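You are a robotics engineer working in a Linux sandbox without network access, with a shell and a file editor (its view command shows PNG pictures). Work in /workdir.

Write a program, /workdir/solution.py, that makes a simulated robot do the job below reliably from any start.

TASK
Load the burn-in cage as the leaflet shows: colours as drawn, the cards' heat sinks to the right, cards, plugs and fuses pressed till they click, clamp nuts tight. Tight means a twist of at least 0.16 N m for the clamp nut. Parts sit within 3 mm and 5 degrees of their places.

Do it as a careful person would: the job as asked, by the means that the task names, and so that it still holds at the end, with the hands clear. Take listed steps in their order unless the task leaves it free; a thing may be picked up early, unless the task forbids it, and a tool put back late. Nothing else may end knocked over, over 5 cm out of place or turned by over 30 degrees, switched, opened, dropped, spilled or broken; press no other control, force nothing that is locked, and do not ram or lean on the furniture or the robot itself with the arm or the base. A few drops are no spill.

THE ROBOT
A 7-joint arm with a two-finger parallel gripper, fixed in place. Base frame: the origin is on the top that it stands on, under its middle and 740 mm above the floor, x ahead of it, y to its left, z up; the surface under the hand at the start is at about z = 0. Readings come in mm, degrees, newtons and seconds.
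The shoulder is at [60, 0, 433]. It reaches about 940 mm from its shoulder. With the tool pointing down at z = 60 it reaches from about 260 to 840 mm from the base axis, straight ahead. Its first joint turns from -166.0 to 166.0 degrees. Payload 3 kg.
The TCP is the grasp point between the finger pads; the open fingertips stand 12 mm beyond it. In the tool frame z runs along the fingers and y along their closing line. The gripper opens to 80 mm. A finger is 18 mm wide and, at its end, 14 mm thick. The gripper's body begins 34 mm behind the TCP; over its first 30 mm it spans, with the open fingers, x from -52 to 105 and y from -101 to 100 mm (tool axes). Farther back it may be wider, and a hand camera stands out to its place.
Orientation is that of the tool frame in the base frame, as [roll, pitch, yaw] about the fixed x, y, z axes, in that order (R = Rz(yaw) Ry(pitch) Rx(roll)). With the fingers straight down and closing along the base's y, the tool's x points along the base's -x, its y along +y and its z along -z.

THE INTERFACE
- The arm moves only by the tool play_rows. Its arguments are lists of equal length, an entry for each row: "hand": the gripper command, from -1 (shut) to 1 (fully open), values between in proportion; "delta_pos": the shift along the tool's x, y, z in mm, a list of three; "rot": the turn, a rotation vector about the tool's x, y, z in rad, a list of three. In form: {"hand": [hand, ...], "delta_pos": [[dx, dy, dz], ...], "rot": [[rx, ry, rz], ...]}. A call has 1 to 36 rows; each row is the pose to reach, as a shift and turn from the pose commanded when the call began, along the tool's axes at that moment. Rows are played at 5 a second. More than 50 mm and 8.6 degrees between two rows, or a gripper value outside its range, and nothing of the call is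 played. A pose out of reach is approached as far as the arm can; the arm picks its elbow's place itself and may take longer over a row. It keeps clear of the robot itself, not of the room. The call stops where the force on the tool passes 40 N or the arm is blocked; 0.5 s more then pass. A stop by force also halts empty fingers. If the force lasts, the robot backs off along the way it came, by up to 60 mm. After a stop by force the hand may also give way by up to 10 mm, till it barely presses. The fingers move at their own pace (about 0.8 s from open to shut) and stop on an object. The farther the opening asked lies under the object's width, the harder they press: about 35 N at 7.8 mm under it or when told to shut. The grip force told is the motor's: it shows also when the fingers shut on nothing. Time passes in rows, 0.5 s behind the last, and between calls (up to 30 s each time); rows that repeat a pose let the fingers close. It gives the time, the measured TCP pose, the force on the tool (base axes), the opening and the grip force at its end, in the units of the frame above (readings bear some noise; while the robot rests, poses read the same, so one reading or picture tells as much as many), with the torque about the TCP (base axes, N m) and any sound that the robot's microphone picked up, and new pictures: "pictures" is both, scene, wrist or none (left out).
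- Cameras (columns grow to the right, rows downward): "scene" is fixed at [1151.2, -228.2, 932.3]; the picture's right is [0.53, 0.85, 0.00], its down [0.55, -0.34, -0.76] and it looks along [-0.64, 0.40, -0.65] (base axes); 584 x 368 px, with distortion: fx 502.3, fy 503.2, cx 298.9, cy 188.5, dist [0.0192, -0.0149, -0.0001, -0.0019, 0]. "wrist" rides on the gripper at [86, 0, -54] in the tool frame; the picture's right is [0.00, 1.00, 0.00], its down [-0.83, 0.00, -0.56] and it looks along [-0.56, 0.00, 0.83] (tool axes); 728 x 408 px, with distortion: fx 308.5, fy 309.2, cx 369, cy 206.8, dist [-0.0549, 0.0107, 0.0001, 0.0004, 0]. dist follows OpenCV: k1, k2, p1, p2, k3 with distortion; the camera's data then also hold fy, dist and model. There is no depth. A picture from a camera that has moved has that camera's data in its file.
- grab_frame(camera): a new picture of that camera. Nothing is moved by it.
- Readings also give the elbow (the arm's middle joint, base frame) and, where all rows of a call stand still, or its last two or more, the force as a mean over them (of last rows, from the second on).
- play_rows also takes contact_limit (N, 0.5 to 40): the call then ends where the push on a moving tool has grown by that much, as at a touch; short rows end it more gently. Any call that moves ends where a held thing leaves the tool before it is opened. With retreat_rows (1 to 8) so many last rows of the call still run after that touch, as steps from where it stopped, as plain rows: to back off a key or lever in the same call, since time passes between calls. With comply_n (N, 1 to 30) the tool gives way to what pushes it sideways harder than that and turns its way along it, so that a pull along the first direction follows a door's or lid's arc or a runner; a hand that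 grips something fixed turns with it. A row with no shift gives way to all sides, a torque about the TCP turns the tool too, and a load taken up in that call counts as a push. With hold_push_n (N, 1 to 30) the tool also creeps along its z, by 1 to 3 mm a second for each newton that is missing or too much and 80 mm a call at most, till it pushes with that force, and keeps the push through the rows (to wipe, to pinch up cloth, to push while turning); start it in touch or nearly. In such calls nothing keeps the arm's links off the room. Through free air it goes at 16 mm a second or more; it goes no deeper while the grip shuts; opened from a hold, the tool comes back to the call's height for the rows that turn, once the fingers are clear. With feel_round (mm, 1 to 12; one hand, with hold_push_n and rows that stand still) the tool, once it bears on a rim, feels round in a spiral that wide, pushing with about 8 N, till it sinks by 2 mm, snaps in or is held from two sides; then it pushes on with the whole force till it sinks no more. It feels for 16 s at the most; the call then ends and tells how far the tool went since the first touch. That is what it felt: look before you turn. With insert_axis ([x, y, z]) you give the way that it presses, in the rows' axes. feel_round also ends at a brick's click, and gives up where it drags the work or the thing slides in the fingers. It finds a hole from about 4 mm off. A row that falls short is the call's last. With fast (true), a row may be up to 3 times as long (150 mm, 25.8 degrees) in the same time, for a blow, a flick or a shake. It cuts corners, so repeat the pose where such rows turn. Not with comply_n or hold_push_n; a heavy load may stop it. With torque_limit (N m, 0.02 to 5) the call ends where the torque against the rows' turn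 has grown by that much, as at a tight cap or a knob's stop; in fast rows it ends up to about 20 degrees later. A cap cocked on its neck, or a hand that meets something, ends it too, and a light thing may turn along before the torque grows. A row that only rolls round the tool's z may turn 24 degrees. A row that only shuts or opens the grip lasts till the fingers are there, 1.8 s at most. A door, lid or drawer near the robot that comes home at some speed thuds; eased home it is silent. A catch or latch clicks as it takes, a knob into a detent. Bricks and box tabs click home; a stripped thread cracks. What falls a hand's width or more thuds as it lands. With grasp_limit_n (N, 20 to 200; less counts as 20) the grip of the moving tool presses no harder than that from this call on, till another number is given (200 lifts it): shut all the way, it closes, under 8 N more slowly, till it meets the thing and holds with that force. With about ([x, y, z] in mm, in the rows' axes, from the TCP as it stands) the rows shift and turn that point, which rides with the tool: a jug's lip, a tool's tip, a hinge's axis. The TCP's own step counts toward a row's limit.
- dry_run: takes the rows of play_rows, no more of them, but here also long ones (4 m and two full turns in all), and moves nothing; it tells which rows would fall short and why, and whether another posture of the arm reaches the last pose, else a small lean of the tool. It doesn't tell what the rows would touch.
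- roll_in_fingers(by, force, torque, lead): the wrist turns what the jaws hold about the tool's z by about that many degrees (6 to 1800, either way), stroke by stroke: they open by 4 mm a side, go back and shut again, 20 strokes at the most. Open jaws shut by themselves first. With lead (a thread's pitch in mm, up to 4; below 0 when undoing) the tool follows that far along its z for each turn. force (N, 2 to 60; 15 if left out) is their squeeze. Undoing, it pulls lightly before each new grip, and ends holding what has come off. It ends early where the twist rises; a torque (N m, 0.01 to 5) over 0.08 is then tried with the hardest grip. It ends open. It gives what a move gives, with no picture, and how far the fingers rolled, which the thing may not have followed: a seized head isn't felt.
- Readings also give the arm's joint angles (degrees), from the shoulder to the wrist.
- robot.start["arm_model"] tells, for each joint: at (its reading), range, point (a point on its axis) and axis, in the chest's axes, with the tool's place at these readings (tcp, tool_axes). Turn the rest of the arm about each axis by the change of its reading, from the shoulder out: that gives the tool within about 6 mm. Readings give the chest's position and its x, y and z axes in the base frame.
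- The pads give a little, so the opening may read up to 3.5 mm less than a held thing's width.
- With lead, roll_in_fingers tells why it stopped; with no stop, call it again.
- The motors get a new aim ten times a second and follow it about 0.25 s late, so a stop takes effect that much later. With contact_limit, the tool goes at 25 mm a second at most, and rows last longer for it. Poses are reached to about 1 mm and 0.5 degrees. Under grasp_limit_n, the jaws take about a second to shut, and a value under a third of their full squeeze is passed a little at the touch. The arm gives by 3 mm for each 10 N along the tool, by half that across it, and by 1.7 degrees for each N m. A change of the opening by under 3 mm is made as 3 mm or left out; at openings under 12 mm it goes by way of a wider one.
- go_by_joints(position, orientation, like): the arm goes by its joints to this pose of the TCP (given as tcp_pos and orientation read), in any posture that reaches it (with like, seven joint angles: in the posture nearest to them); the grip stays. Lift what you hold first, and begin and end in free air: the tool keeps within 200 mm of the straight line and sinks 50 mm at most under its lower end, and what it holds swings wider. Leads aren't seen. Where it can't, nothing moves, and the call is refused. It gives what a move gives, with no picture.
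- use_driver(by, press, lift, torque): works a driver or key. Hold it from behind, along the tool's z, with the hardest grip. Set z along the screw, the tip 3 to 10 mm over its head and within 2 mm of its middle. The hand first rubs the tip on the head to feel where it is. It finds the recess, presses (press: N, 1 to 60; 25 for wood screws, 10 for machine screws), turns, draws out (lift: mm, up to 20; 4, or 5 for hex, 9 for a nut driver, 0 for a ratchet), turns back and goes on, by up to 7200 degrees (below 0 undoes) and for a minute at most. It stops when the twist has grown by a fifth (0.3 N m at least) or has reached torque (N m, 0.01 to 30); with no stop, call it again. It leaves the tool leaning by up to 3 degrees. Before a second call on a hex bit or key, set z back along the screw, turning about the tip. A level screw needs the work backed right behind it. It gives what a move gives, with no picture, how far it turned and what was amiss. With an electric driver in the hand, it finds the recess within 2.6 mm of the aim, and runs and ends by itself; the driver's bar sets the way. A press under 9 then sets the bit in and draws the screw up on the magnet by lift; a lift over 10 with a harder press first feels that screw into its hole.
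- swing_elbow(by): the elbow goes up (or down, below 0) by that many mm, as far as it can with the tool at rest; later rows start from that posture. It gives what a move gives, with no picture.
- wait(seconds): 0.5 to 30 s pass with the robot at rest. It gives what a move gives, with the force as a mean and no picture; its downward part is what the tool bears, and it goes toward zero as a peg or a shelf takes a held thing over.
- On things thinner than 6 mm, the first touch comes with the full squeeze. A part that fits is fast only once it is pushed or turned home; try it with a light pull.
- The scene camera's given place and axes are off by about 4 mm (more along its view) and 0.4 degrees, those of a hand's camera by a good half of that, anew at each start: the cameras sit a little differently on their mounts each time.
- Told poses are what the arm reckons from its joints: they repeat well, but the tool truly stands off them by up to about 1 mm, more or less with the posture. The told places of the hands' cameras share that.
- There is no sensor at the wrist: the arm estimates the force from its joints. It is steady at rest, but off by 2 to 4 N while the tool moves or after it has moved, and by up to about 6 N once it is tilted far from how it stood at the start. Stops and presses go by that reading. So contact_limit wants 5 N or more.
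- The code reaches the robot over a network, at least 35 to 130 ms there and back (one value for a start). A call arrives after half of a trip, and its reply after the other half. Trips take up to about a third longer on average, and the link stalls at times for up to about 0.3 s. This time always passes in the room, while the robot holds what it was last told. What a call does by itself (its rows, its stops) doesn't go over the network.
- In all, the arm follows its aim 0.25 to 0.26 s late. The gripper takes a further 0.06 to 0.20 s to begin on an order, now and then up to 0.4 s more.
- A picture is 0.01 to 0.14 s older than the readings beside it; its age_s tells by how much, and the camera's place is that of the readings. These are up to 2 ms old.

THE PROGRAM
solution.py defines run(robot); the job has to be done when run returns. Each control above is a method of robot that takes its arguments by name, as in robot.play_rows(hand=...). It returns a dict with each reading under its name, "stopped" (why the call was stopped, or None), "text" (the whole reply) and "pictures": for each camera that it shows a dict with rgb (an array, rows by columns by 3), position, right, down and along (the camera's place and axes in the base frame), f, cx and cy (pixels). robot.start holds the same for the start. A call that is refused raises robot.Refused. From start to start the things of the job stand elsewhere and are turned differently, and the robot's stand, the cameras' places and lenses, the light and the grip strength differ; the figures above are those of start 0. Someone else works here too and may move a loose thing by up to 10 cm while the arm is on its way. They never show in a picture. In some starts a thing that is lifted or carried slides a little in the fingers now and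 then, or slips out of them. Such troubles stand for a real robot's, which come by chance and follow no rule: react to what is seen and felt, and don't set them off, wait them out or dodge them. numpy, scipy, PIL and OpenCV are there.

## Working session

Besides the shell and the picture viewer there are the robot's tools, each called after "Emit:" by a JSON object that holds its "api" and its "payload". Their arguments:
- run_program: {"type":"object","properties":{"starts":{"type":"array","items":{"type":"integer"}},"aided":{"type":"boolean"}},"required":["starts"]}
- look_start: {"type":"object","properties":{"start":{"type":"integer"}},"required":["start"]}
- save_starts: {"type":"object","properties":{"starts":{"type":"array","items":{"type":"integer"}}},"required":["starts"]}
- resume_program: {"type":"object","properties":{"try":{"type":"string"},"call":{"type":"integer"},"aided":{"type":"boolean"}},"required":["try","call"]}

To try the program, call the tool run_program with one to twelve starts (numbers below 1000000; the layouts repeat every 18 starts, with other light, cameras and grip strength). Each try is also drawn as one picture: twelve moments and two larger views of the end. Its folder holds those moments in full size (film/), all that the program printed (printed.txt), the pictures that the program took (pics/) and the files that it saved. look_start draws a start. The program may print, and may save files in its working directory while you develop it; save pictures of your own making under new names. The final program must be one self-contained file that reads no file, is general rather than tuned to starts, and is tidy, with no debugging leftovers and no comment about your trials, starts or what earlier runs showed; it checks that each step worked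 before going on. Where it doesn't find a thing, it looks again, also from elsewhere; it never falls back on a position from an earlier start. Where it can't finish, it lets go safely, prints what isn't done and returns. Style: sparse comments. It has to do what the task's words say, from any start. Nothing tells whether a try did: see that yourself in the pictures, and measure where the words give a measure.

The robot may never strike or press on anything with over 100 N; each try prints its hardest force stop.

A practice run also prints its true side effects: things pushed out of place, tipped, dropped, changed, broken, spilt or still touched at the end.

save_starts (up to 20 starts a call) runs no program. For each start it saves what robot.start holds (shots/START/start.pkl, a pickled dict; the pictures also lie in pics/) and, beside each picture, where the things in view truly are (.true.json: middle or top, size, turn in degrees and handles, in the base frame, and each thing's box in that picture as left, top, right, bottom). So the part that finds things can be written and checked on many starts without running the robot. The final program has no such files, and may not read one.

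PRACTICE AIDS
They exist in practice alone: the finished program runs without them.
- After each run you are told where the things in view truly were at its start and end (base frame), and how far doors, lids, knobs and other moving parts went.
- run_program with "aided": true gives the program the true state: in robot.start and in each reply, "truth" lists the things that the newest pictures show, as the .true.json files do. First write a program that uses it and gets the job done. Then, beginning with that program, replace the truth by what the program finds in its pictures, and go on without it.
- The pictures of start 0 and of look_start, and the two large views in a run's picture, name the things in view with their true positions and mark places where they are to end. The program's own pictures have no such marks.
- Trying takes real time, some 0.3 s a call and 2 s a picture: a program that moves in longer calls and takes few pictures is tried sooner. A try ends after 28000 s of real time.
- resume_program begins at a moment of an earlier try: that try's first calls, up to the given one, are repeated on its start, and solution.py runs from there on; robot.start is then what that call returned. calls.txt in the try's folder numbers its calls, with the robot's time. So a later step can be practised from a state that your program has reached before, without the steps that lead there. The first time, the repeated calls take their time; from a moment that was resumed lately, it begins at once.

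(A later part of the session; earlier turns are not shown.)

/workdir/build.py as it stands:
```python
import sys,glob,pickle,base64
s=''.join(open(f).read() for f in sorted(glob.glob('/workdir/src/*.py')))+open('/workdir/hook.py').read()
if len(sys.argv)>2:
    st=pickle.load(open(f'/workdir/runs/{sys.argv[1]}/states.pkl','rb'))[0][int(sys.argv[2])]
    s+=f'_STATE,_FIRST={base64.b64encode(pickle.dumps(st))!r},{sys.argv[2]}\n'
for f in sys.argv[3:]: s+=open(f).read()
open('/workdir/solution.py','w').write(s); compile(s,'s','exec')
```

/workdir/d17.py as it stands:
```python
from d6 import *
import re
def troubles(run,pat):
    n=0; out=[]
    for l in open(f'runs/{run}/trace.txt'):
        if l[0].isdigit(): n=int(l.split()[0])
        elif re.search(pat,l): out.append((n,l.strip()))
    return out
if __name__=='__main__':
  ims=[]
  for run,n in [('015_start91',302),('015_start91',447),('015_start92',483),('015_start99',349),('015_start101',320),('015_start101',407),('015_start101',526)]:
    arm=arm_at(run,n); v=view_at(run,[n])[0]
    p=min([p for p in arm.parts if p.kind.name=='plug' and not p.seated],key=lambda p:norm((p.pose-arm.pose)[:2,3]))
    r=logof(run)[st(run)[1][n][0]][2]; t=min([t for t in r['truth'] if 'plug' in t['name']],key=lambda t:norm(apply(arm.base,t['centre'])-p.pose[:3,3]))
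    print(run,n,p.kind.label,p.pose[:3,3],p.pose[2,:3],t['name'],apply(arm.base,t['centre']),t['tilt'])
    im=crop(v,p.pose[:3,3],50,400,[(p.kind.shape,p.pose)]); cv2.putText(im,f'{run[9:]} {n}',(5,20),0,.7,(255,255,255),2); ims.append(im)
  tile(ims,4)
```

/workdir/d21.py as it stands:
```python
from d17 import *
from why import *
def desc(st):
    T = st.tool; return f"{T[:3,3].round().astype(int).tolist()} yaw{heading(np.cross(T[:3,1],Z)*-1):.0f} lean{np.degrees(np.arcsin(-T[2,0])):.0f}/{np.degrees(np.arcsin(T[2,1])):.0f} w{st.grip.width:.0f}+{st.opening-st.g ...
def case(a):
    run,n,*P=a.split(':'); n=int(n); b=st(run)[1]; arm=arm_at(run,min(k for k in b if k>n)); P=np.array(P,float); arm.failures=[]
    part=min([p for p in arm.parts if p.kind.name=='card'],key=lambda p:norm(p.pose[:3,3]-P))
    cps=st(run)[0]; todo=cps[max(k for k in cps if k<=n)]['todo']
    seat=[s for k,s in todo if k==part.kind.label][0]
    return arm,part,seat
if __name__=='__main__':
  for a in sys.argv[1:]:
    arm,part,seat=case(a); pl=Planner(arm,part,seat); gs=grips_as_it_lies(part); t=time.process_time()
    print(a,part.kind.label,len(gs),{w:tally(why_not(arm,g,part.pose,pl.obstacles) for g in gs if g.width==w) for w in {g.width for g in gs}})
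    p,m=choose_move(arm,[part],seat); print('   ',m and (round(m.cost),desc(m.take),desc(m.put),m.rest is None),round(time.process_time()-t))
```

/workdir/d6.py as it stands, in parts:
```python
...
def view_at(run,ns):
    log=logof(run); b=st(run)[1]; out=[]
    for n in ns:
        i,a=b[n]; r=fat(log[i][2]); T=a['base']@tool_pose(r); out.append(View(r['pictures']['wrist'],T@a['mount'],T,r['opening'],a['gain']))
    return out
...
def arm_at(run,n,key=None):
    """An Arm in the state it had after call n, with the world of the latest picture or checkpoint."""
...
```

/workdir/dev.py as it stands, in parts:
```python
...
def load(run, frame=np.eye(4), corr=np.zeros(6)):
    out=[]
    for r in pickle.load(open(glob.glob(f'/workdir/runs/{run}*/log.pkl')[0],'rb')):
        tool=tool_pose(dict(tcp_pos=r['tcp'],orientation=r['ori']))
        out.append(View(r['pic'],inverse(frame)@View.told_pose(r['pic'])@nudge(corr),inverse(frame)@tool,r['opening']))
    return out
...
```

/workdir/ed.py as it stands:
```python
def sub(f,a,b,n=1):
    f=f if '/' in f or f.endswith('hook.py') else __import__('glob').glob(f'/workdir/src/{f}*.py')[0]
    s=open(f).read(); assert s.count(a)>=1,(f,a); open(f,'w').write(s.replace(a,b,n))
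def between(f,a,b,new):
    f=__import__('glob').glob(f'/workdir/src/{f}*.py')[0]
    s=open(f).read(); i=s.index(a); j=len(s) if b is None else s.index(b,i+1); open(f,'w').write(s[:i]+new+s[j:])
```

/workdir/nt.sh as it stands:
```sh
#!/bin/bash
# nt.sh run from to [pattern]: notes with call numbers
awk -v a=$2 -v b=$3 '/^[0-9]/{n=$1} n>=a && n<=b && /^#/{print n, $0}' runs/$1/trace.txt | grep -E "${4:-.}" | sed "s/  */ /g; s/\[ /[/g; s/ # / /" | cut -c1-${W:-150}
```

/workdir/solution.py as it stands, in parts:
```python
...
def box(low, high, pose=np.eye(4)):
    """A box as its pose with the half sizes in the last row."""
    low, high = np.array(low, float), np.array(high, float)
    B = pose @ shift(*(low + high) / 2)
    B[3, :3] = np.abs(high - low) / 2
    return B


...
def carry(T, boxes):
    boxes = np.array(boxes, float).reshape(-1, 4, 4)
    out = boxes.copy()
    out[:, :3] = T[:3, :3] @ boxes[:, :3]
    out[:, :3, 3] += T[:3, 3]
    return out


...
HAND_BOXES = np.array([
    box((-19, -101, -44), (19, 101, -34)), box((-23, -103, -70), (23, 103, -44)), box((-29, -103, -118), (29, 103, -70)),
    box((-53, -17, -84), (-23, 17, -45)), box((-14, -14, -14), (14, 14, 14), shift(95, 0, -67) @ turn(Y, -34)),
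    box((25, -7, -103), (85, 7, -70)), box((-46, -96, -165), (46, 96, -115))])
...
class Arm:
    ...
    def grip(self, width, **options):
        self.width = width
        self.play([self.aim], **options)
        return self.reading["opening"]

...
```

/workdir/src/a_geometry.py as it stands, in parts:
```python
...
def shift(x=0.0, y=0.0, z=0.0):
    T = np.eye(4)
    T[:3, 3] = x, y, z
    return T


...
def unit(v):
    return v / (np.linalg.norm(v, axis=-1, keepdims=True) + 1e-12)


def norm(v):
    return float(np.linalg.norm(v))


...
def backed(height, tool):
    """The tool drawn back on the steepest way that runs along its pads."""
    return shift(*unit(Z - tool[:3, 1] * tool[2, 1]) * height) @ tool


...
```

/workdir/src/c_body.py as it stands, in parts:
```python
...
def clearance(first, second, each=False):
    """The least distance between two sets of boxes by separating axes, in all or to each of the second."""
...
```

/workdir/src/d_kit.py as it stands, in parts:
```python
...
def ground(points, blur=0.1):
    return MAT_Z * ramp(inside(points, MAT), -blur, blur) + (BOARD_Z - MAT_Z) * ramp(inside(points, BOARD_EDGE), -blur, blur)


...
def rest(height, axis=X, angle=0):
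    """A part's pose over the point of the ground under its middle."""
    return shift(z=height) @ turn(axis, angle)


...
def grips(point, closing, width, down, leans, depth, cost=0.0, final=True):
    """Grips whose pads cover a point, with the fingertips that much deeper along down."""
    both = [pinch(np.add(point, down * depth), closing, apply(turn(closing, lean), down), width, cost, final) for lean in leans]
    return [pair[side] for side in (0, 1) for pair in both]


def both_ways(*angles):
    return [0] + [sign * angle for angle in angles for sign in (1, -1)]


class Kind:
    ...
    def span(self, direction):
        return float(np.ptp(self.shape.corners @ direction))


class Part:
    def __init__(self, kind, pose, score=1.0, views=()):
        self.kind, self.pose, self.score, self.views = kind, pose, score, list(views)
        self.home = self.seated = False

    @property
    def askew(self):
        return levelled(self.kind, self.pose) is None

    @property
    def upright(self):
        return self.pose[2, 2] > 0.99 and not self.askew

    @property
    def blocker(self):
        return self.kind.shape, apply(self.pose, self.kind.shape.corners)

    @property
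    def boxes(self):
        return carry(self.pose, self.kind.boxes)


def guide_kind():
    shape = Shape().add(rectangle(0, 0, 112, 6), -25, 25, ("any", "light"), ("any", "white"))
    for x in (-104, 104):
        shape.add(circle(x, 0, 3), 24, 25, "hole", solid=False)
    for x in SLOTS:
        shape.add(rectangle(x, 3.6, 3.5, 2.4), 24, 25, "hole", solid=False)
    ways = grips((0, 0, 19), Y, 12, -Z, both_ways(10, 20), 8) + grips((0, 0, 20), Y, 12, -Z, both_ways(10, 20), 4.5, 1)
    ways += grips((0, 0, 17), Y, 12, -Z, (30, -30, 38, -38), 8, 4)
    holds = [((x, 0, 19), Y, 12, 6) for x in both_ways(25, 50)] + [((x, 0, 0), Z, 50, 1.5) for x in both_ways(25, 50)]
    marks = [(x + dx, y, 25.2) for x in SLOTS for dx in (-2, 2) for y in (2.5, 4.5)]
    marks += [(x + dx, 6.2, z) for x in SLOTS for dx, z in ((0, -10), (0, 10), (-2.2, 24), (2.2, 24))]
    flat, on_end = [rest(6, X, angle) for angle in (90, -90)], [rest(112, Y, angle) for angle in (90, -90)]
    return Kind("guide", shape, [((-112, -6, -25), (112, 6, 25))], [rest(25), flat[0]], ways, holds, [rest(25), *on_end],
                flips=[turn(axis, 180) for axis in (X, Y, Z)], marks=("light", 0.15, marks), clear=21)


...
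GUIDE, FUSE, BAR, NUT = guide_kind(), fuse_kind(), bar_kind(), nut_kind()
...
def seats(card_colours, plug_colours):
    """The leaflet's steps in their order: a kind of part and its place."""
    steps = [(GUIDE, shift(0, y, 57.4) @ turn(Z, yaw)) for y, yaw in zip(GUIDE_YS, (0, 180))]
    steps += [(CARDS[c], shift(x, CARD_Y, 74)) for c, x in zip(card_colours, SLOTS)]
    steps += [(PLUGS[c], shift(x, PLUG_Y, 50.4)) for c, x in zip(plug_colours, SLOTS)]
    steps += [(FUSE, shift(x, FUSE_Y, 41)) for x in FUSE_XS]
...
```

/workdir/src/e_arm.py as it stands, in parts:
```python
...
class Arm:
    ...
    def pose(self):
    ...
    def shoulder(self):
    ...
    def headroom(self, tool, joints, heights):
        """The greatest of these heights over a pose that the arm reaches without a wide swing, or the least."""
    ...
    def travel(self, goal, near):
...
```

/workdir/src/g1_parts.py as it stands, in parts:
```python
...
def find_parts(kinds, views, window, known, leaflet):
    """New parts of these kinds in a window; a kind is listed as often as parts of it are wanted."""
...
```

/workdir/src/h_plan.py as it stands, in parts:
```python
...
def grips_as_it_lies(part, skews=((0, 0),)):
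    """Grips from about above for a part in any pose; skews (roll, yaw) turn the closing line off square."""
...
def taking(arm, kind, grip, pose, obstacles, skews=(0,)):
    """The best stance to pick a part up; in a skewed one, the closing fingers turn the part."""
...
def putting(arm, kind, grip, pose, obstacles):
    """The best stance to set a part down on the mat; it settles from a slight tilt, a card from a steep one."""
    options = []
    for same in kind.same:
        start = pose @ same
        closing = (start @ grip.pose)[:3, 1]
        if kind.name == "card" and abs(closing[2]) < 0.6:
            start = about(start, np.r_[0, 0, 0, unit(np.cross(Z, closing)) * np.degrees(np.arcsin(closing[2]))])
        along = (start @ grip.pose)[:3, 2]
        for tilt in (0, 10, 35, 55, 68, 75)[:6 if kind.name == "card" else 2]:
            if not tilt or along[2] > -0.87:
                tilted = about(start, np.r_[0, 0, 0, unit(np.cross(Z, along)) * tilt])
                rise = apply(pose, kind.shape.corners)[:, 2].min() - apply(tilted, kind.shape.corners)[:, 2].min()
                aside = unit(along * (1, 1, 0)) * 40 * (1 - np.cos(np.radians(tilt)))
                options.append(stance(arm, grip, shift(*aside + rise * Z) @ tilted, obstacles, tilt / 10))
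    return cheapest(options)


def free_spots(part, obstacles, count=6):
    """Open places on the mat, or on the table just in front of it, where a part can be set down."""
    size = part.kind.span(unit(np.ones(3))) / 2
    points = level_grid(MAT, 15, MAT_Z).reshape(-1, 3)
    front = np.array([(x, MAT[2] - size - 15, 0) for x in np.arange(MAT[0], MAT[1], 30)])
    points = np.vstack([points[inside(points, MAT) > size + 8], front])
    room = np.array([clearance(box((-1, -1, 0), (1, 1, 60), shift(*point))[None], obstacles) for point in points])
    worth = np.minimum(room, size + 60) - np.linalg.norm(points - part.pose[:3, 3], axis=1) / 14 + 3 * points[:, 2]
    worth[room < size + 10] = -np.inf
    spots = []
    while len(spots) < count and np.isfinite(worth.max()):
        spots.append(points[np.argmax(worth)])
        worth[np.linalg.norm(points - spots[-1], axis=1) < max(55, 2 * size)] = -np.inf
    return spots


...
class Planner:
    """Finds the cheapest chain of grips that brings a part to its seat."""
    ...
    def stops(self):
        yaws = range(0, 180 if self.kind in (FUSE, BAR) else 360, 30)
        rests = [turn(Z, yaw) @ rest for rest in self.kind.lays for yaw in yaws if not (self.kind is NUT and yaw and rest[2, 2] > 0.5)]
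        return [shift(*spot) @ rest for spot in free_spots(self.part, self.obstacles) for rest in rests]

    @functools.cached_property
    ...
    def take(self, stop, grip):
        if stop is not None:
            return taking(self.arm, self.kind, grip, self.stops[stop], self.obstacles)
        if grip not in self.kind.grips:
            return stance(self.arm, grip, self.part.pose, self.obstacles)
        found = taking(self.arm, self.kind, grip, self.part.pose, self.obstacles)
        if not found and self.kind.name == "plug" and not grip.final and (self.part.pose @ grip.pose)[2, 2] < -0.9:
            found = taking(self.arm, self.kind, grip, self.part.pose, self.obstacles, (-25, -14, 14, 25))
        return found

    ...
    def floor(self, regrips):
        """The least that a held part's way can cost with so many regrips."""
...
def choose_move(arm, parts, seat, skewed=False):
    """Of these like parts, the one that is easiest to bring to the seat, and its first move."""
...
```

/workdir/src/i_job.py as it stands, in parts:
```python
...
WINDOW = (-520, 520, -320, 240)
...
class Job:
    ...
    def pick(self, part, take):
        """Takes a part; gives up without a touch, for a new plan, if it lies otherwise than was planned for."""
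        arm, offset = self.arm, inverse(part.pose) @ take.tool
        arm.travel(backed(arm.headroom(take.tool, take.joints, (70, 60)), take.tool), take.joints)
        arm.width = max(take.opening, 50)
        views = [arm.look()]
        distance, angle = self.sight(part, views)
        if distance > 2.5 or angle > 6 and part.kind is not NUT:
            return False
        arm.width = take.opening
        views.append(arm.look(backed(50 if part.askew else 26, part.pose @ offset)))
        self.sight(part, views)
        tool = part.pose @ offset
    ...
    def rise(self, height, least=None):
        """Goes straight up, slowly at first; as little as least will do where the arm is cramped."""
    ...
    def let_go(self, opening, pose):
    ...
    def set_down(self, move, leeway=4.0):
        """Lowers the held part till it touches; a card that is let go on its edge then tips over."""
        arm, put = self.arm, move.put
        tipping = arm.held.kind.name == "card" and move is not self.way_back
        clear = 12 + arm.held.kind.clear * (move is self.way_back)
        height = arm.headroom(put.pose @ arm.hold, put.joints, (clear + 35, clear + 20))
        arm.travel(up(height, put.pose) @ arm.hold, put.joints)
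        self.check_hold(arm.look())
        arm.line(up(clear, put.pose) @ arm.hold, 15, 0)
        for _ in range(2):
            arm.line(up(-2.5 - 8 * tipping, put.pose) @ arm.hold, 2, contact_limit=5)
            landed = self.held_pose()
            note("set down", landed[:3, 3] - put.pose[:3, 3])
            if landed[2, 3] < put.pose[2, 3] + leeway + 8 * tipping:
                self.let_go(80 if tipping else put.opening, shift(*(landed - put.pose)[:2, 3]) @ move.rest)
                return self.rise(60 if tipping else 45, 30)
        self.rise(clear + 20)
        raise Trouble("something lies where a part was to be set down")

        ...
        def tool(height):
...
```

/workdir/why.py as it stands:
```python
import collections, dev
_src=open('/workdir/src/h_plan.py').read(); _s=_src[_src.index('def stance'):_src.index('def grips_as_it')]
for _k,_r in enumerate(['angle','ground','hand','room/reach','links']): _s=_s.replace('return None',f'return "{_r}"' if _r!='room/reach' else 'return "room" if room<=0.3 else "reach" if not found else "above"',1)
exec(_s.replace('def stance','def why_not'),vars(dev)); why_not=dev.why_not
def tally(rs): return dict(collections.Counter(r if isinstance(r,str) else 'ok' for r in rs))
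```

View /workdir/v/a.png

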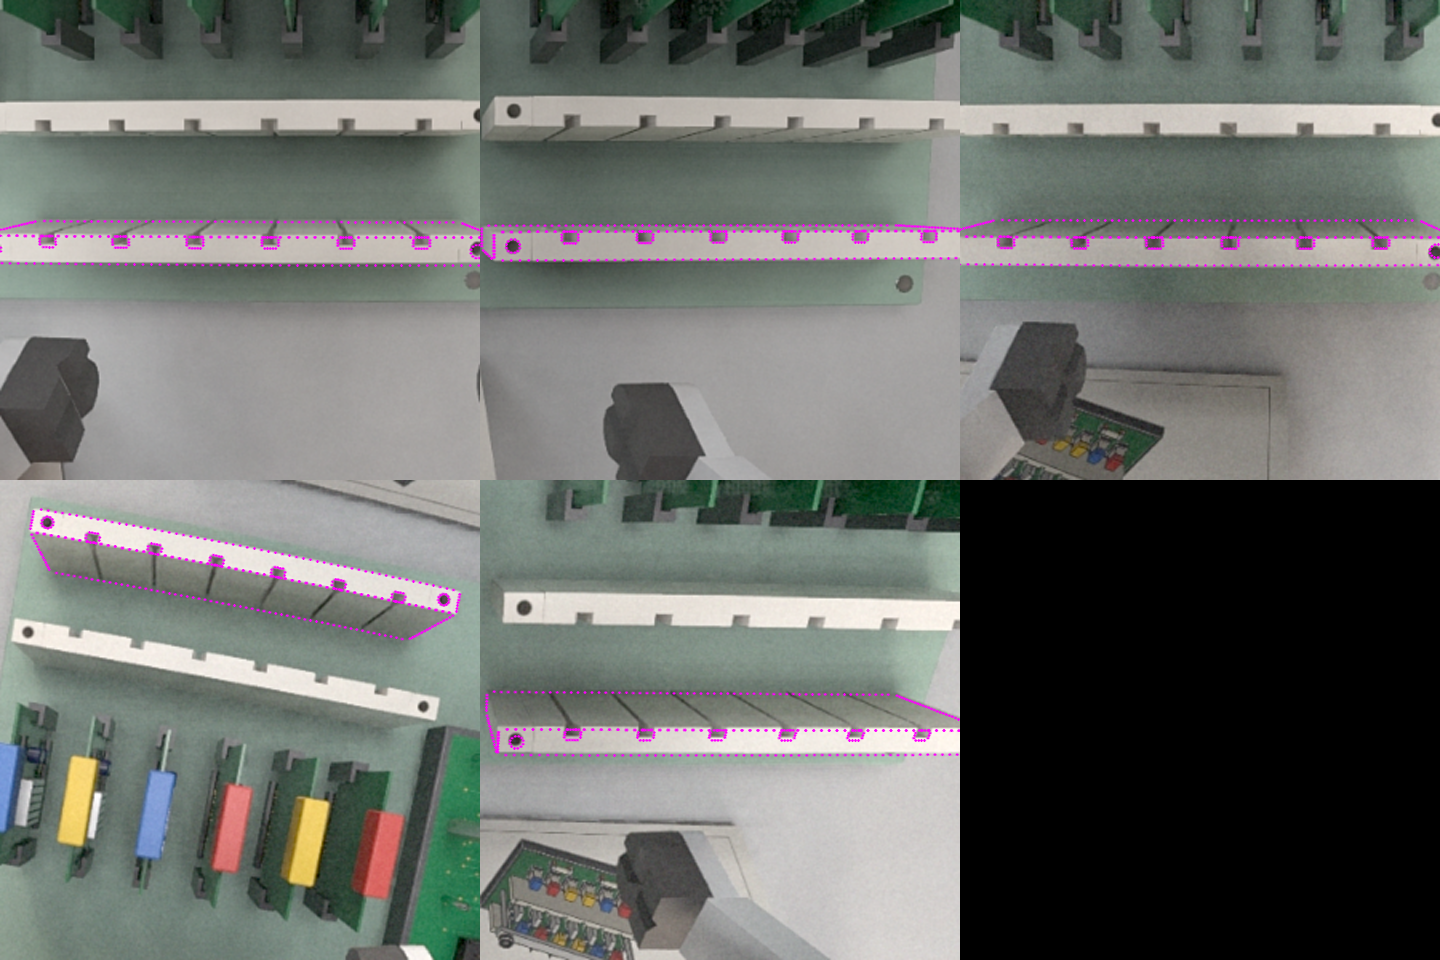

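```bash
cd /workdir && cat > /tmp/e.py <<'EOF'
from ed import *
sub('h','''for tilt in (0, 10, 35, 55, 68, 75)[:6 if kind.name == "card" else 2]:''','''for tilt in {"card": (0, 10, 35, 55, 68, 75), "guide": (0,)}.get(kind.name, (0, 10)):''')
sub('h','''    size = part.kind.span(unit(np.ones(3))) / 2
''','''    size = min(part.kind.span(unit(np.ones(3))) / 2, 45)
''')
sub('h','''        return [shift(*spot) @ rest for spot in free_spots(self.part, self.obstacles) for rest in rests]
''','''        poses = [Part(self.kind, shift(*spot) @ rest) for spot in free_spots(self.part, self.obstacles) for rest in rests]
        return [p.pose for p in poses if clearance(p.boxes, self.obstacles) > 6 and np.ptp(ground(p.blocker[1])) < 1]
''')
sub('i','''        arm.travel(backed(arm.headroom(take.tool, take.joints, (70, 60)), take.tool), take.joints)
''','''        above = max(part.top + 30 - take.tool[2, 3], 60)
        arm.travel(backed(arm.headroom(take.tool, take.joints, (above + 10, above)), take.tool), take.joints)
''')
sub('i','''                self.let_go(80 if tipping else put.opening, shift(*(landed - put.pose)[:2, 3]) @ move.rest)
                return self.rise(60 if tipping else 45, 30)''','''                part = arm.held
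                self.let_go(80 if tipping else put.opening, shift(*(landed - put.pose)[:2, 3]) @ move.rest)
                above = max(part.top + 25 - arm.aim[2, 3], 30)
                return self.rise(above + (30 if tipping else 15), above)''')
sub('d','''    @property
    def blocker(self):''','''    @property
    def top(self):
        return self.blocker[1][:, 2].max()

    @property
    def blocker(self):''')
EOF
python3 /tmp/e.py; cat > t_.py <<'EOF'
from d21 import *
for run,ks,P in pickle.load(open('gcases.pkl','rb')):
    V=view_at(run,ks); arm=arm_at(run,ks[-1]); arm.failures=[]; arm.held=None
    arm.parts=[p for p in arm.parts if p.kind is not GUIDE]; parts=find_parts([GUIDE]*2,V,WINDOW,[],arm.fixtures['leaflet']); arm.parts+=parts
    part=min(parts,key=lambda p:norm(p.pose[:3,3]-P)); 
    if '63' in run: arm.parts.remove(parts[0])
    for seat in [s for _,s in seats([],[])[:2]]:
      keep=part.pose
      for k in range(3):
        t=time.process_time(); p,m=choose_move(arm,[part],seat); print(run,arm.shoulder[:2,3].round(),round(time.process_time()-t),m and (round(m.cost),desc(m.take),desc(m.put),m.rest is not None and m.rest[2,:3].round()))
        if not m or m.rest is None: break
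        part.pose=m.rest
      part.pose=keep
EOF
python3 t_.py
```

```text
013_start57 [-295. -287.] 0 None
013_start57 [-295. -287.] 0 None
013_start63 [450. 324.] 0 None
013_start63 [450. 324.] 0 None
013_start68 [386. 312.] 1 None
013_start68 [386. 312.] 1 None
```

```bash
cd /workdir && cat why.py; cat >> t_.py <<'EOF'
    pl=Planner(arm,part,seat); gs=grips_as_it_lies(part); print(len(gs),tally(why_not(arm,g,part.pose,pl.obstacles) for g in gs),len(pl.stops),pl.floor(1),list(arm.fixtures))
EOF
python3 t_.py | grep -v None
```

```text
import collections, dev
_src=open('/workdir/src/h_plan.py').read(); _s=_src[_src.index('def stance'):_src.index('def grips_as_it')]
for _k,_r in enumerate(['angle','ground','hand','room/reach','links']): _s=_s.replace('return None',f'return "{_r}"' if _r!='room/reach' else 'return "room" if room<=0.3 else "reach" if not found else "above"',1)
exec(_s.replace('def stance','def why_not'),vars(dev)); why_not=dev.why_not
def tally(rs): return dict(collections.Counter(r if isinstance(r,str) else 'ok' for r in rs))
50 {'hand': 46, 'ground': 4} 106 14.000045367763445 ['cage', 'leaflet', 'clutter', 'rack', 'x']
50 {'ground': 50} 104 14.00021933227612 ['cage', 'leaflet', 'clutter', 'rack', 'x']
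48 {'hand': 48} 108 14.000013443265967 ['cage', 'leaflet', 'clutter', 'rack', 'x']
```

```bash
cd /workdir && cat > /tmp/e.py <<'EOF'
from ed import *
sub('d','''[((x, 0, 0), Z, 50, 1.5) for x in both_ways(25, 50)]''','''[((x, y, 0), Z, 50, 1.5) for x in both_ways(40) for y in both_ways(3.5)]''')
EOF
python3 /tmp/e.py; sed -i "s/arm.failures=\[\]; arm.held=None/arm.failures=[]; arm.held=None; arm.fixtures.pop('x'); arm.fixtures['holders']=np.array([B for y in (96,152) for B in holder_boxes(Part(GUIDE,shift(-258,y,33)))])/; s/p,m=choose_move(arm,\[part\],seat);/p,m=choose_move(arm,[part],seat); p,m=(p,m) if m else choose_move(arm,[part],seat,True);/" t_.py; python3 t_.py
```

```text
013_start57 [-295. -287.] 8 (71, '[-343, 154, 35] yaw-2 lean-29/12 w52+3 c20.9', '[-108, -170, 158] yaw0 lean57/0 w50+10 c17.9', array([1., 0., 0.]))
013_start57 [-295. -287.] 0 (13, '[-120, -151, 118] yaw90 lean60/0 w12+10 c8.1', '[6, -5, 77] yaw-180 lean-30/0 w12+10 c5.2', False)
013_start57 [-295. -287.] 7 (73, '[-343, 154, 35] yaw-2 lean-29/12 w52+3 c20.9', '[-108, -170, 158] yaw0 lean57/0 w50+10 c17.9', array([1., 0., 0.]))
013_start57 [-295. -287.] 0 (15, '[-120, -151, 118] yaw90 lean60/0 w12+10 c8.1', '[-6, 79, 77] yaw-0 lean-30/0 w12+10 c7.2', False)
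87 {'hand': 69, 'room': 12, 'ground': 6} 130 14.000045367763445 ['cage', 'leaflet', 'clutter', 'rack', 'holders']
013_start63 [450. 324.] 3 None
013_start63 [450. 324.] 3 None
84 {'ground': 66, 'ok': 6, 'hand': 12} 158 14.00021933227612 ['cage', 'leaflet', 'clutter', 'rack', 'holders']
013_start68 [386. 312.] 1 (13, '[-307, 86, 57] yaw174 lean-0/16 w12+3 c9.6', '[-50, -5, 82] yaw-180 lean-0/0 w12+10 c3.0', False)
013_start68 [386. 312.] 1 (12, '[-305, 86, 57] yaw174 lean-14/16 w12+3 c9.1', '[48, 79, 82] yaw-0 lean-15/0 w12+10 c3.3', False)
48 {'room': 14, 'hand': 31, 'ok': 3} 160 14.000013443265967 ['cage', 'leaflet', 'clutter', 'rack', 'holders']
```

```bash
cd /workdir && cat > /tmp/e.py <<'EOF'
from ed import *
sub('d','''holds, [rest(25), *on_end],''','''holds, [rest(25), *flat, *on_end],''')
sub('h','''        if stop is not None:
            return taking(self.arm, self.kind, grip, self.stops[stop], self.obstacles)
''','''        if stop is not None:
            return taking(self.arm, self.kind, grip, self.stops[stop], self.obstacles)
''')
sub('d','''    ways += grips((0, 0, 17), Y, 12, -Z, (30, -30, 38, -38), 8, 4)
''','''    ways += grips((0, 0, 17), Y, 12, -Z, (30, -30, 38, -38), 8, 4)
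    for side in (Y, -Y):
        ways += grips((0, 0, 0), Z, 50, side, (30, -30, 36, -36), 0.5, 4, False)
''')
EOF
python3 /tmp/e.py; python3 t_.py
```

```text
013_start57 [-295. -287.] 18 (71, '[-343, 154, 35] yaw-2 lean-29/12 w52+3 c20.9', '[-108, -170, 158] yaw0 lean57/0 w50+10 c17.9', array([1., 0., 0.]))
013_start57 [-295. -287.] 0 (13, '[-120, -151, 118] yaw90 lean60/0 w12+10 c8.1', '[6, -5, 77] yaw-180 lean-30/0 w12+10 c5.2', False)
013_start57 [-295. -287.] 19 (73, '[-343, 154, 35] yaw-2 lean-29/12 w52+3 c20.9', '[-108, -170, 158] yaw0 lean57/0 w50+10 c17.9', array([1., 0., 0.]))
013_start57 [-295. -287.] 0 (15, '[-120, -151, 118] yaw90 lean60/0 w12+10 c8.1', '[-6, 79, 77] yaw-0 lean-30/0 w12+10 c7.2', False)
87 {'hand': 69, 'room': 12, 'ground': 6} 150 14.000045367763445 ['cage', 'leaflet', 'clutter', 'rack', 'holders']
013_start63 [450. 324.] 14 (86, '[-251, 127, 32] yaw-0 lean0/13 w50+10 c9.9', '[210, -170, 20] yaw-180 lean0/0 w50+10 c9.0', array([ 0., -1.,  0.]))
013_start63 [450. 324.] 4 (42, '[204, -170, 16] yaw0 lean-30/-0 w50+10 c5.8', '[201, -175, 118] yaw-150 lean60/-0 w50+10 c8.1', array([-1.,  0.,  0.]))
013_start63 [450. 324.] 0 (13, '[220, -187, 118] yaw120 lean-60/0 w12+10 c8.2', '[-6, -5, 77] yaw-180 lean30/0 w12+10 c5.1', False)
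013_start63 [450. 324.] 14 (85, '[-251, 127, 32] yaw-0 lean0/13 w50+10 c9.9', '[210, -170, 20] yaw-180 lean0/0 w50+10 c9.0', array([ 0., -1.,  0.]))
013_start63 [450. 324.] 4 (43, '[217, -170, 15] yaw-180 lean-36/0 w50+10 c6.4', '[210, -179, 119] yaw-90 lean54/0 w50+10 c7.5', array([1., 0., 0.]))
013_start63 [450. 324.] 0 (13, '[191, -170, 118] yaw-180 lean60/0 w12+10 c8.2', '[-6, 79, 77] yaw-0 lean-30/0 w12+10 c5.1', False)
84 {'ground': 66, 'ok': 6, 'hand': 12} 180 14.00021933227612 ['cage', 'leaflet', 'clutter', 'rack', 'holders']
013_start68 [386. 312.] 1 (13, '[-307, 86, 57] yaw174 lean-0/16 w12+3 c9.6', '[-50, -5, 82] yaw-180 lean-0/0 w12+10 c3.0', False)
013_start68 [386. 312.] 1 (12, '[-305, 86, 57] yaw174 lean-14/16 w12+3 c9.1', '[48, 79, 82] yaw-0 lean-15/0 w12+10 c3.3', False)
48 {'room': 14, 'hand': 31, 'ok': 3} 190 14.000013443265967 ['cage', 'leaflet', 'clutter', 'rack', 'holders']
```

```bash
cd /workdir && cat > /tmp/e.py <<'EOF'
from ed import *
sub('d','''        ways += grips((0, 0, 0), Z, 50, side, (30, -30, 36, -36), 0.5, 4, False)
''','''        ways += grips((0, 0, 0), Z, 50, side, (30, -30, 36, -36), 0.5, 4, False)
    body = (-112, -6, -25), (112, 6, 25)
    ways = [grip for grip in ways if clearance(carry(grip.pose, HAND_BOXES), box(*body)[None]) > 7]
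''')
sub('d','''[((-112, -6, -25), (112, 6, 25))], [rest(25), flat[0]]''','''[body], [rest(25), flat[0]]''')
EOF
python3 /tmp/e.py; python3 t_.py | cut -c1-170| sed -n '1,2p;6,8p'; python3 -c "
from dev import *
print([(g.width,round(np.degrees(np.arcsin(g.pose[0,2])))) for g in GUIDE.grips])"; python3 build.py && cat x_dropg.py >> solution.py; python3 lint.py | grep -v "^unused [a-z0-9_]* in"
```

```text
013_start57 [-295. -287.] 5 None
013_start57 [-295. -287.] 5 None
84 {'ground': 66, 'ok': 6, 'hand': 12} 180 14.00021933227612 ['cage', 'leaflet', 'clutter', 'rack', 'holders']
013_start68 [386. 312.] 1 (13, '[-307, 86, 57] yaw174 lean-0/16 w12+3 c9.6', '[-50, -5, 82] yaw-180 lean-0/0 w12+10 c3.0', False)
013_start68 [386. 312.] 1 (12, '[-305, 86, 57] yaw174 lean-14/16 w12+3 c9.1', '[48, 79, 82] yaw-0 lean-15/0 w12+10 c3.3', False)
[(12, 0), (12, -10), (12, 10), (12, -20), (12, 20), (12, 0), (12, -10), (12, 10), (12, -20), (12, 20), (12, 0), (12, -10), (12, 10), (12, -20), (12, 20), (12, 0), (12, -10), (12, 10), (12, -20), (12, 20), (50, -30), (50, -36), (50, 30), (50, 36), (50, 30), (50, 36), (50, -30), (50, -36)]
undefined self in top
unused globals ['PIN_Z', 'plug_kind', 'card_kind']
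unused attrs []
```

Emit:
{"api": "run_program", "payload": {"starts": [126,127,128,135,137,140], "aided": true}}

```text
start 126: the simulator could not run this start; take another

start 127: the simulator could not run this start; take another

start 128: the simulator could not run this start; take another

start 135: the simulator could not run this start; take another

start 137: the simulator could not run this start; take another

start 140: the simulator could not run this start; take another
```

```bash
cd /workdir; grep -n -B3 -A6 "def top(self)" solution.py; cat lint.py | head -30; python3 -c "
import solution; print(solution.GUIDE.label)" 2>&1 | tail -3; ls runs | tail -3; df -h /workdir /tmp | cat; free -m
```

```text
625-        return self.pose[2, 2] > 0.99 and not self.askew
626-
627-    @property
628:    def top(self):
629-        return self.blocker[1][:, 2].max()
630-
631-    @property
632-    def blocker(self):
633-        return self.kind.shape, apply(self.pose, self.kind.shape.corners)
634-
import ast, builtins, symtable, sys, re
src=open(sys.argv[1] if len(sys.argv)>1 else 'solution.py').read()
top=symtable.symtable(src,'s','exec'); G={s.get_name() for s in top.get_symbols() if s.is_assigned() or s.is_imported() or s.is_namespace()}
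used=set()
def walk(t):
    for s in t.get_symbols():
        if s.is_referenced() and (s.is_global() or t is top):
            used.add(s.get_name())
            if s.get_name() not in G and not hasattr(builtins,s.get_name()): print('undefined',s.get_name(),'in',t.get_name())
        elif t.get_type()=='function' and s.is_local() and not s.is_referenced() and not s.is_parameter() and not s.get_name().startswith(('_','.')) and not any(s.get_name() in [x.get_name() for x in c.get_symbols()] for c in t.get_children()): print('unused',s.get_name(),'in',t.get_name())
    for c in t.get_children(): walk(c)
walk(top); print('unused globals',[g for g in G-used if g[0]!='_'])
tree=ast.parse(src); defs={n.name for n in ast.walk(tree) if isinstance(n,ast.FunctionDef)}
attrs={n.attr for n in ast.walk(tree) if isinstance(n,ast.Attribute) and isinstance(n.ctx,ast.Store)}|defs
for n in ast.walk(tree):
    if isinstance(n,ast.Attribute) and isinstance(n.value,ast.Name) and n.value.id in('self','arm','part','kind','job','move','put','take','view','way','grip') and n.attr not in attrs: print('attr?',n.value.id,n.attr,n.lineno)
loads={n.attr for n in ast.walk(tree) if isinstance(n,ast.Attribute) and isinstance(n.ctx,ast.Load)}
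print('unused attrs',[a for a in attrs-loads-G-used if a[0]!='_' and len(re.findall(r'\b'+a+r'\b',src))<2])
    _ID = int(_os.getcwd().rsplit('start', 1)[1]); _rng = np.random.default_rng(_ID + _FIRST); _dropped = set()
              ~~~~~~~~~~~~~~~~~~~~~~~~~~~~~~~^^^
IndexError: list index out of range
017_start135
017_start137
017_start140
Filesystem      Size  Used Avail Use% Mounted on
/dev/vda        252G  6.1G   76G   8% /
/dev/vda        252G  6.1G   76G   8% /
               total        used        free      shared  buff/cache   available
Mem:            3984         382        3516          13         315        3602
Swap:              0           0           0
```

```bash
cd /workdir && ls -la --time-style=full-iso runs/017_start126 runs/017_start140 | cut -c1-120; for s in 126 127 128 135 137 140; do echo $s $(wc -l < runs/017_start$s/trace.txt) $(tail -1 runs/017_start$s/trace.txt | cut -c1-100); done; ls -la --time-style=full-iso solution.py src/d_kit.py; dmesg 2>/dev/null | tail -3
```

```text
runs/017_start126:
total 208
drwxr-xr-x  4 agent agent   4096 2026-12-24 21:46:38.848468886 +0000 .
drwxr-xr-x 68 agent agent   4096 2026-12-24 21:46:37.648468939 +0000 ..
drwxr-xr-x  2 agent agent  20480 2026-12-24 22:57:01.454437969 +0000 .link
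drwxr-xr-x  2 agent agent  12288 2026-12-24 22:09:09.900408211 +0000 pics
-rw-r--r--  1 agent agent     85 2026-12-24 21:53:50.656449493 +0000 printed.txt
-rw-r--r--  1 agent agent 116195 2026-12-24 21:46:37.657544593 +0000 solution.py
-rw-r--r--  1 agent agent  43581 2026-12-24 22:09:32.016407218 +0000 trace.txt

runs/017_start140:
total 212
drwxr-xr-x  4 agent agent   4096 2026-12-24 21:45:59.680470644 +0000 .
drwxr-xr-x 68 agent agent   4096 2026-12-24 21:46:37.648468939 +0000 ..
drwxr-xr-x  2 agent agent  20480 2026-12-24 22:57:13.383388839 +0000 .link
drwxr-xr-x  2 agent agent  12288 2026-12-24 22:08:38.671251208 +0000 pics
-rw-r--r--  1 agent agent    118 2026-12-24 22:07:44.692412038 +0000 printed.txt
-rw-r--r--  1 agent agent 116195 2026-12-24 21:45:58.338887650 +0000 solution.py
-rw-r--r--  1 agent agent  47887 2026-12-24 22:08:38.744409610 +0000 trace.txt
126 480 T card guide [-0.1 -5.2 57. ] 0 0
127 418 T yellow load plug [186.5 -94. 16. ] 117 90
128 472 T red load plug [224.8 -72.4 23. ] 0 0
135 491 T yellow driver card [-316.8 18.5 50. ] 0 1
137 483 343 play t857 [-274. 124.8 115.6] F [-0. 1. -0.] o 80.0 q [ 50 20 2 157 -12 3 -162]
140 537 T yellow load plug [153.8 -58.9 16. ] -99 90
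-rw-r--r-- 1 agent agent 116195 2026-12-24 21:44:39.836474230 +0000 solution.py
-rw-r--r-- 1 agent agent  13064 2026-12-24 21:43:39.233461986 +0000 src/d_kit.py
```

```bash
cd /workdir && for s in 126 127 128 135 137 140; do echo "== $s $(stat -c %y runs/017_start$s/trace.txt | cut -c12-19)"; ./nt.sh 017_start$s 40 999 "dropped|TROUBLE|stock|move|shove|set down|sits" | sed 's/\(stock [0-9]* [^ ]* [^ ]*\).*/\1/' | cut -c1-135 | head -24; done
```

```text
== 126 22:09:32
50 dropped
51 TROUBLE the guide slipped out of the fingers
60 sits guide [0.43 -0.2 0.33] [-0.33 -0.78 1.66] 0.14
81 stock 19 gg[-257,98,33]0.66 gg[-258,153,33]0.61
81 move guide 1 [-258, 153, 56] yaw-0 lean0/0 w12+10 c0.6 [0, -5, 80] yaw-180 lean-0/0 w12+10 c0.0
99 sits guide [-0.45 -0.35 0.15] [0.14 0.11 0.13] 0.88
99 move guide 7 [-257, 98, 61] yaw180 lean-0/-0 w12+5 c5.9 [0, 79, 85] yaw-0 lean-0/0 w12+10 c1.0
109 dropped
110 TROUBLE the guide slipped out of the fingers
119 sits guide [0.19 0.08 -0.21] [-0.39 0.04 -1.21] 0.1
140 stock 19 gg[-251,134,20]0.74 yc[-210,20,50]0.65
140 shove [-186, 171, 28] yaw90 lean0/0 w0+0 c0.0 [-217, 153, 28] yaw90 lean0/0 w0+0 c0.0
170 stock 19 gg[-258,125,14]0.77 yc[-210,20,50]0.64
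170 shove [-123, 125, 26] yaw90 lean0/0 w0+0 c0.0 [-159, 125, 26] yaw90 lean0/0 w0+0 c0.1
199 stock 19 gg[-284,125,14]0.74 yc[-210,20,50]0.59
199 shove [-149, 125, 26] yaw90 lean0/0 w0+0 c0.1 [-185, 125, 26] yaw90 lean0/0 w0+0 c0.1
228 stock 19 gg[-310,125,14]0.65 yc[-210,19,50]0.64
228 shove [-175, 125, 26] yaw90 lean0/0 w0+0 c0.0 [-211, 125, 26] yaw90 lean0/0 w0+0 c0.0
257 stock 19 gg[-337,125,14]0.71 bc[-354,20,50]0.65
257 shove [-202, 125, 26] yaw90 lean0/0 w0+0 c0.1 [-238, 125, 26] yaw90 lean0/0 w0+0 c0.1
286 stock 19 gg[-363,125,15]0.68 yc[-210,20,50]0.62
286 shove [-228, 125, 26] yaw90 lean0/0 w0+0 c0.2 [-264, 125, 26] yaw90 lean0/0 w0+0 c0.1
315 stock 19 gg[-389,125,14]0.61 yc[-210,20,50]0.58
315 shove [-254, 125, 26] yaw90 lean0/0 w0+0 c0.1 [-290, 125, 26] yaw90 lean0/0 w0+0 c0.1
== 127 22:10:21
48 dropped
49 TROUBLE the guide slipped out of the fingers
57 sits guide [0.02 -0.15 0.01] [0.17 -0.06 1.38] 0.1
107 stock 19 gg[-256,152,43]0.55 yc[-210,19,50]0.60
107 shove [-256, 127, 51] yaw90 lean0/0 w0+0 c0.0 [-256, 163, 51] yaw90 lean0/0 w0+0 c0.0
167 stock 19 gg[-257,164,32]0.61 bc[-354,19,50]0.60
167 shove [-244, 142, 40] yaw90 lean0/0 w0+0 c0.0 [-262, 173, 40] yaw90 lean0/0 w0+0 c0.0
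228 stock 19 gg[-257,164,32]0.53 yc[-209,20,50]0.60
228 shove [-257, 144, 39] yaw-90 lean-25/0 w0+0 c0.8 [-257, 180, 39] yaw-90 lean-25/0 w0+0 c0.8
258 stock 19 gg[-257,164,31]0.63 gg[-263,75,33]0.36
258 shove [-272, 143, 38] yaw-90 lean-25/0 w0+0 c0.8 [-254, 174, 38] yaw-90 lean-25/0 w0+0 c0.8
== 128 22:08:32
40 stock 19 gg[-258,153,33]0.59 gg[-258,97,33]0.58
40 move guide 1 [-258, 153, 56] yaw0 lean-0/-0 w12+10 c0.9 [0, -5, 80] yaw-180 lean-0/0 w12+10 c0.0
49 dropped
50 TROUBLE the guide slipped out of the fingers
57 sits guide [-0.18 -0.12 0.08] [0.27 -0.05 1.22] 0.11
78 stock 19 gg[-258,97,33]0.64 gg[-257,202,11]0.52
78 move guide 8 [-257, 97, 61] yaw-180 lean-0/0 w12+5 c7.4 [0, -5, 85] yaw-180 lean-0/0 w12+10 c1.0
97 sits guide [-0.63 -0.08 0.13] [-0.11 0.14 0.01] 0.9
97 shove [-122, 202, 19] yaw-90 lean0/0 w0+0 c0.1 [-158, 202, 19] yaw-90 lean0/0 w0+0 c0.1
128 stock 19 gg[-283,203,13]0.57 rc[-246,19,50]0.68
128 shove [-148, 203, 21] yaw-90 lean0/0 w0+0 c0.1 [-184, 203, 21] yaw-90 lean0/0 w0+0 c0.0
160 stock 19 gg[-308,205,9]0.46 yc[-210,19,50]0.66
160 shove [-173, 205, 18] yaw-90 lean0/0 w0+0 c0.0 [-209, 205, 18] yaw-90 lean0/0 w0+0 c0.0
191 stock 19 gg[-335,208,11]0.56 bc[-354,19,50]0.69
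191 shove [-200, 208, 19] yaw-90 lean0/0 w0+0 c0.1 [-236, 208, 19] yaw-90 lean0/0 w0+0 c0.1
249 stock 19 yc[-210,19,50]0.65 bc[-354,19,51]0.65
249 shove [-227, 210, 19] yaw-90 lean0/0 w0+0 c0.5 [-263, 210, 19] yaw-90 lean0/0 w0+0 c0.0
306 stock 19 rc[-246,19,50]0.66 yc[-210,19,50]0.65
306 shove [-249, 208, 17] yaw90 lean-25/0 w0+0 c0.8 [-285, 208, 17] yaw90 lean-25/0 w0+0 c1.2
== 135 22:09:32
48 dropped
49 TROUBLE the guide slipped out of the fingers
56 sits guide [-0.04 0.04 0.04] [0.42 -0.08 1.48] 0.12
78 stock 19 gg[-258,97,33]0.77 gg[-254,203,12]0.59
78 move guide 7 [-258, 97, 61] yaw-180 lean-0/-0 w12+5 c5.9 [0, -5, 85] yaw-180 lean-0/0 w12+10 c1.0
97 sits guide [-0.05 -0.31 0.2 ] [0.07 0.19 0.08] 0.9
97 shove [-279, 241, 18] yaw90 lean-25/0 w0+0 c1.0 [-261, 210, 18] yaw90 lean-25/0 w0+0 c2.1
125 stock 19 gg[-249,184,14]0.78 rc[-174,18,50]0.69
125 shove [-332, 138, 25] yaw-135 lean-25/0 w0+0 c4.1 [-301, 156, 25] yaw-135 lean-25/0 w0+0 c1.9
156 stock 19 gg[-245,189,14]0.52 yc[-210,19,50]0.68
156 shove [-324, 145, 25] yaw-135 lean-25/0 w0+0 c3.2 [-293, 163, 25] yaw-135 lean-25/0 w0+0 c1.6
187 stock 19 gg[-241,198,14]0.61 bc[-354,19,50]0.72
187 shove [-106, 198, 22] yaw-90 lean0/0 w0+0 c2.4 [-142, 198, 22] yaw-90 lean0/0 w0+0 c1.4
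217 stock 19 gg[-268,199,12]0.47 bc[-354,19,51]0.70
217 shove [-133, 199, 20] yaw-90 lean0/0 w0+0 c2.9 [-169, 199, 20] yaw-90 lean0/0 w0+0 c1.8
247 stock 19 gg[-284,199,12]0.56 bc[-354,19,50]0.69
247 shove [-149, 199, 20] yaw-90 lean0/0 w0+0 c2.5 [-185, 199, 20] yaw-90 lean0/0 w0+0 c1.4
278 stock 19 gg[-311,201,12]0.60 bc[-354,19,50]0.69
278 shove [-171, 196, 19] yaw90 lean-25/0 w0+0 c0.9 [-207, 196, 19] yaw90 lean-25/0 w0+0 c0.9
306 stock 19 gg[-313,201,13]0.64 bc[-354,18,50]0.70
306 shove [-178, 201, 21] yaw-90 lean0/0 w0+0 c2.1 [-214, 201, 21] yaw-90 lean0/0 w0+0 c1.1
336 stock 19 gg[-335,200,11]0.51 bc[-354,19,50]0.72
336 shove [-200, 200, 19] yaw-90 lean0/0 w0+0 c1.6 [-236, 200, 19] yaw-90 lean0/0 w0+0 c0.8
== 137 22:17:40
43 stock 19 gg[-258,96,33]0.70 gg[-258,152,33]0.62
43 move guide 1 [-258, 152, 56] yaw-0 lean0/0 w12+10 c0.6 [0, -5, 80] yaw-180 lean-0/0 w12+10 c0.0
54 dropped
55 TROUBLE the guide slipped out of the fingers
64 sits guide [1.62 0.06 -0.03] [0.58 2.64 -1.3 ] 0.18
85 stock 19 gg[-258,91,34]0.61 gg[-259,126,21]0.62
85 shove [-124, 126, 29] yaw90 lean0/0 w0+0 c0.0 [-160, 126, 29] yaw90 lean0/0 w0+0 c0.0
115 stock 19 gg[-258,91,34]0.63 gg[-259,127,14]0.59
115 shove [-124, 132, 25] yaw-90 lean-25/0 w0+0 c0.8 [-160, 132, 25] yaw-90 lean-25/0 w0+0 c1.0
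144 stock 19 gg[-258,90,34]0.61 gg[-259,127,14]0.58
144 shove [-394, 127, 26] yaw90 lean0/0 w0+0 c0.3 [-358, 127, 26] yaw90 lean0/0 w0+0 c0.3
176 stock 19 gg[-258,90,34]0.63 gg[-257,126,19]0.57
176 shove [-392, 131, 26] yaw-90 lean-25/0 w0+0 c0.8 [-356, 131, 26] yaw-90 lean-25/0 w0+0 c0.8
206 stock 19 gg[-258,89,34]0.58 gg[-257,126,18]0.57
206 move guide 46 [-233, 86, 59] yaw-180 lean-0/-1 w15+10 c17.9 [85, -170, 50] yaw180 lean0/-0 w12+10 c8.3
225 set down [0.28 0.01 0.31]
227 move guide 1 [62, -170, 48] yaw-180 lean-10/0 w12+10 c0.2 [2, -5, 80] yaw-180 lean-10/0 w12+10 c0.3
241 sits guide [0.1 -0.11 0.27] [-0.05 0.09 -0.09] 0.88
241 shove [-392, 126, 26] yaw135 lean0/0 w0+0 c0.0 [-356, 126, 26] yaw135 lean0/0 w0+0 c0.1
271 stock 19 gg[-228,124,14]0.79 bc[-355,18,50]0.65
271 shove [-363, 124, 26] yaw90 lean0/0 w0+0 c0.0 [-327, 124, 26] yaw90 lean0/0 w0+0 c0.0
302 stock 19 gg[-201,125,14]0.73 bc[-354,18,50]0.70
302 shove [-336, 125, 26] yaw90 lean0/0 w0+0 c0.0 [-300, 125, 26] yaw90 lean0/0 w0+0 c0.0
333 stock 19 gg[-175,125,14]0.70 bc[-355,18,50]0.65
== 140 22:08:38
41 stock 19 gg[-258,96,33]0.71 gg[-258,152,33]0.60
41 move guide 1 [-258, 152, 56] yaw-0 lean0/-0 w12+10 c0.9 [0, -5, 80] yaw-180 lean-0/0 w12+10 c0.0
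50 dropped
51 TROUBLE the guide slipped out of the fingers
58 sits guide [-0.31 0.16 0.1 ] [-0.19 -0.07 0.64] 0.11
80 stock 19 gg[-258,96,33]0.78 gg[-259,184,14]0.45
80 move guide 7 [-258, 96, 61] yaw180 lean-0/0 w12+5 c5.8 [0, -5, 85] yaw-180 lean-0/0 w12+10 c1.0
99 sits guide [-0.12 0.15 0.31] [-0.28 0.22 -0.01] 0.91
99 shove [-337, 139, 26] yaw135 lean0/0 w0+0 c0.0 [-306, 157, 26] yaw135 lean0/0 w0+0 c0.2
128 stock 19 gg[-255,195,13]0.56 rc[-246,18,50]0.67
128 shove [-341, 240, 19] yaw-90 lean25/0 w0+0 c3.6 [-310, 222, 19] yaw-90 lean25/0 w0+0 c3.3
162 stock 19 gg[-249,188,14]0.53 bc[-355,19,50]0.70
162 shove [-331, 141, 26] yaw135 lean0/0 w0+0 c0.0 [-300, 159, 26] yaw135 lean0/0 w0+0 c0.3
192 stock 19 gg[-245,197,11]0.63 rc[-246,18,50]0.67
192 TROUBLE no guide was found within reach
198 sits guide [0.13 0.04 0.09] [0.62 0.13 0.24] 0.08
220 stock 19 gg[-245,198,13]0.69 bc[-354,18,50]0.70
220 shove [-375, 198, 21] yaw-180 lean0/0 w0+0 c1.6 [-339, 198, 21] yaw-180 lean0/0 w0+0 c4.4
251 stock 19 gg[-217,201,11]0.65 rc[-174,18,50]0.71
251 shove [-352, 201, 19] yaw-90 lean0/0 w0+0 c0.0 [-316, 201, 19] yaw-90 lean0/0 w0+0 c0.3
282 stock 19 gg[-190,201,13]0.59 bc[-355,19,50]0.69
282 shove [-325, 201, 21] yaw-90 lean0/0 w0+0 c0.1 [-289, 201, 21] yaw-90 lean0/0 w0+0 c0.4
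346 stock 18 bc[-355,19,50]0.68 yc[-210,18,50]0.67
346 TROUBLE no guide was found within reach
```

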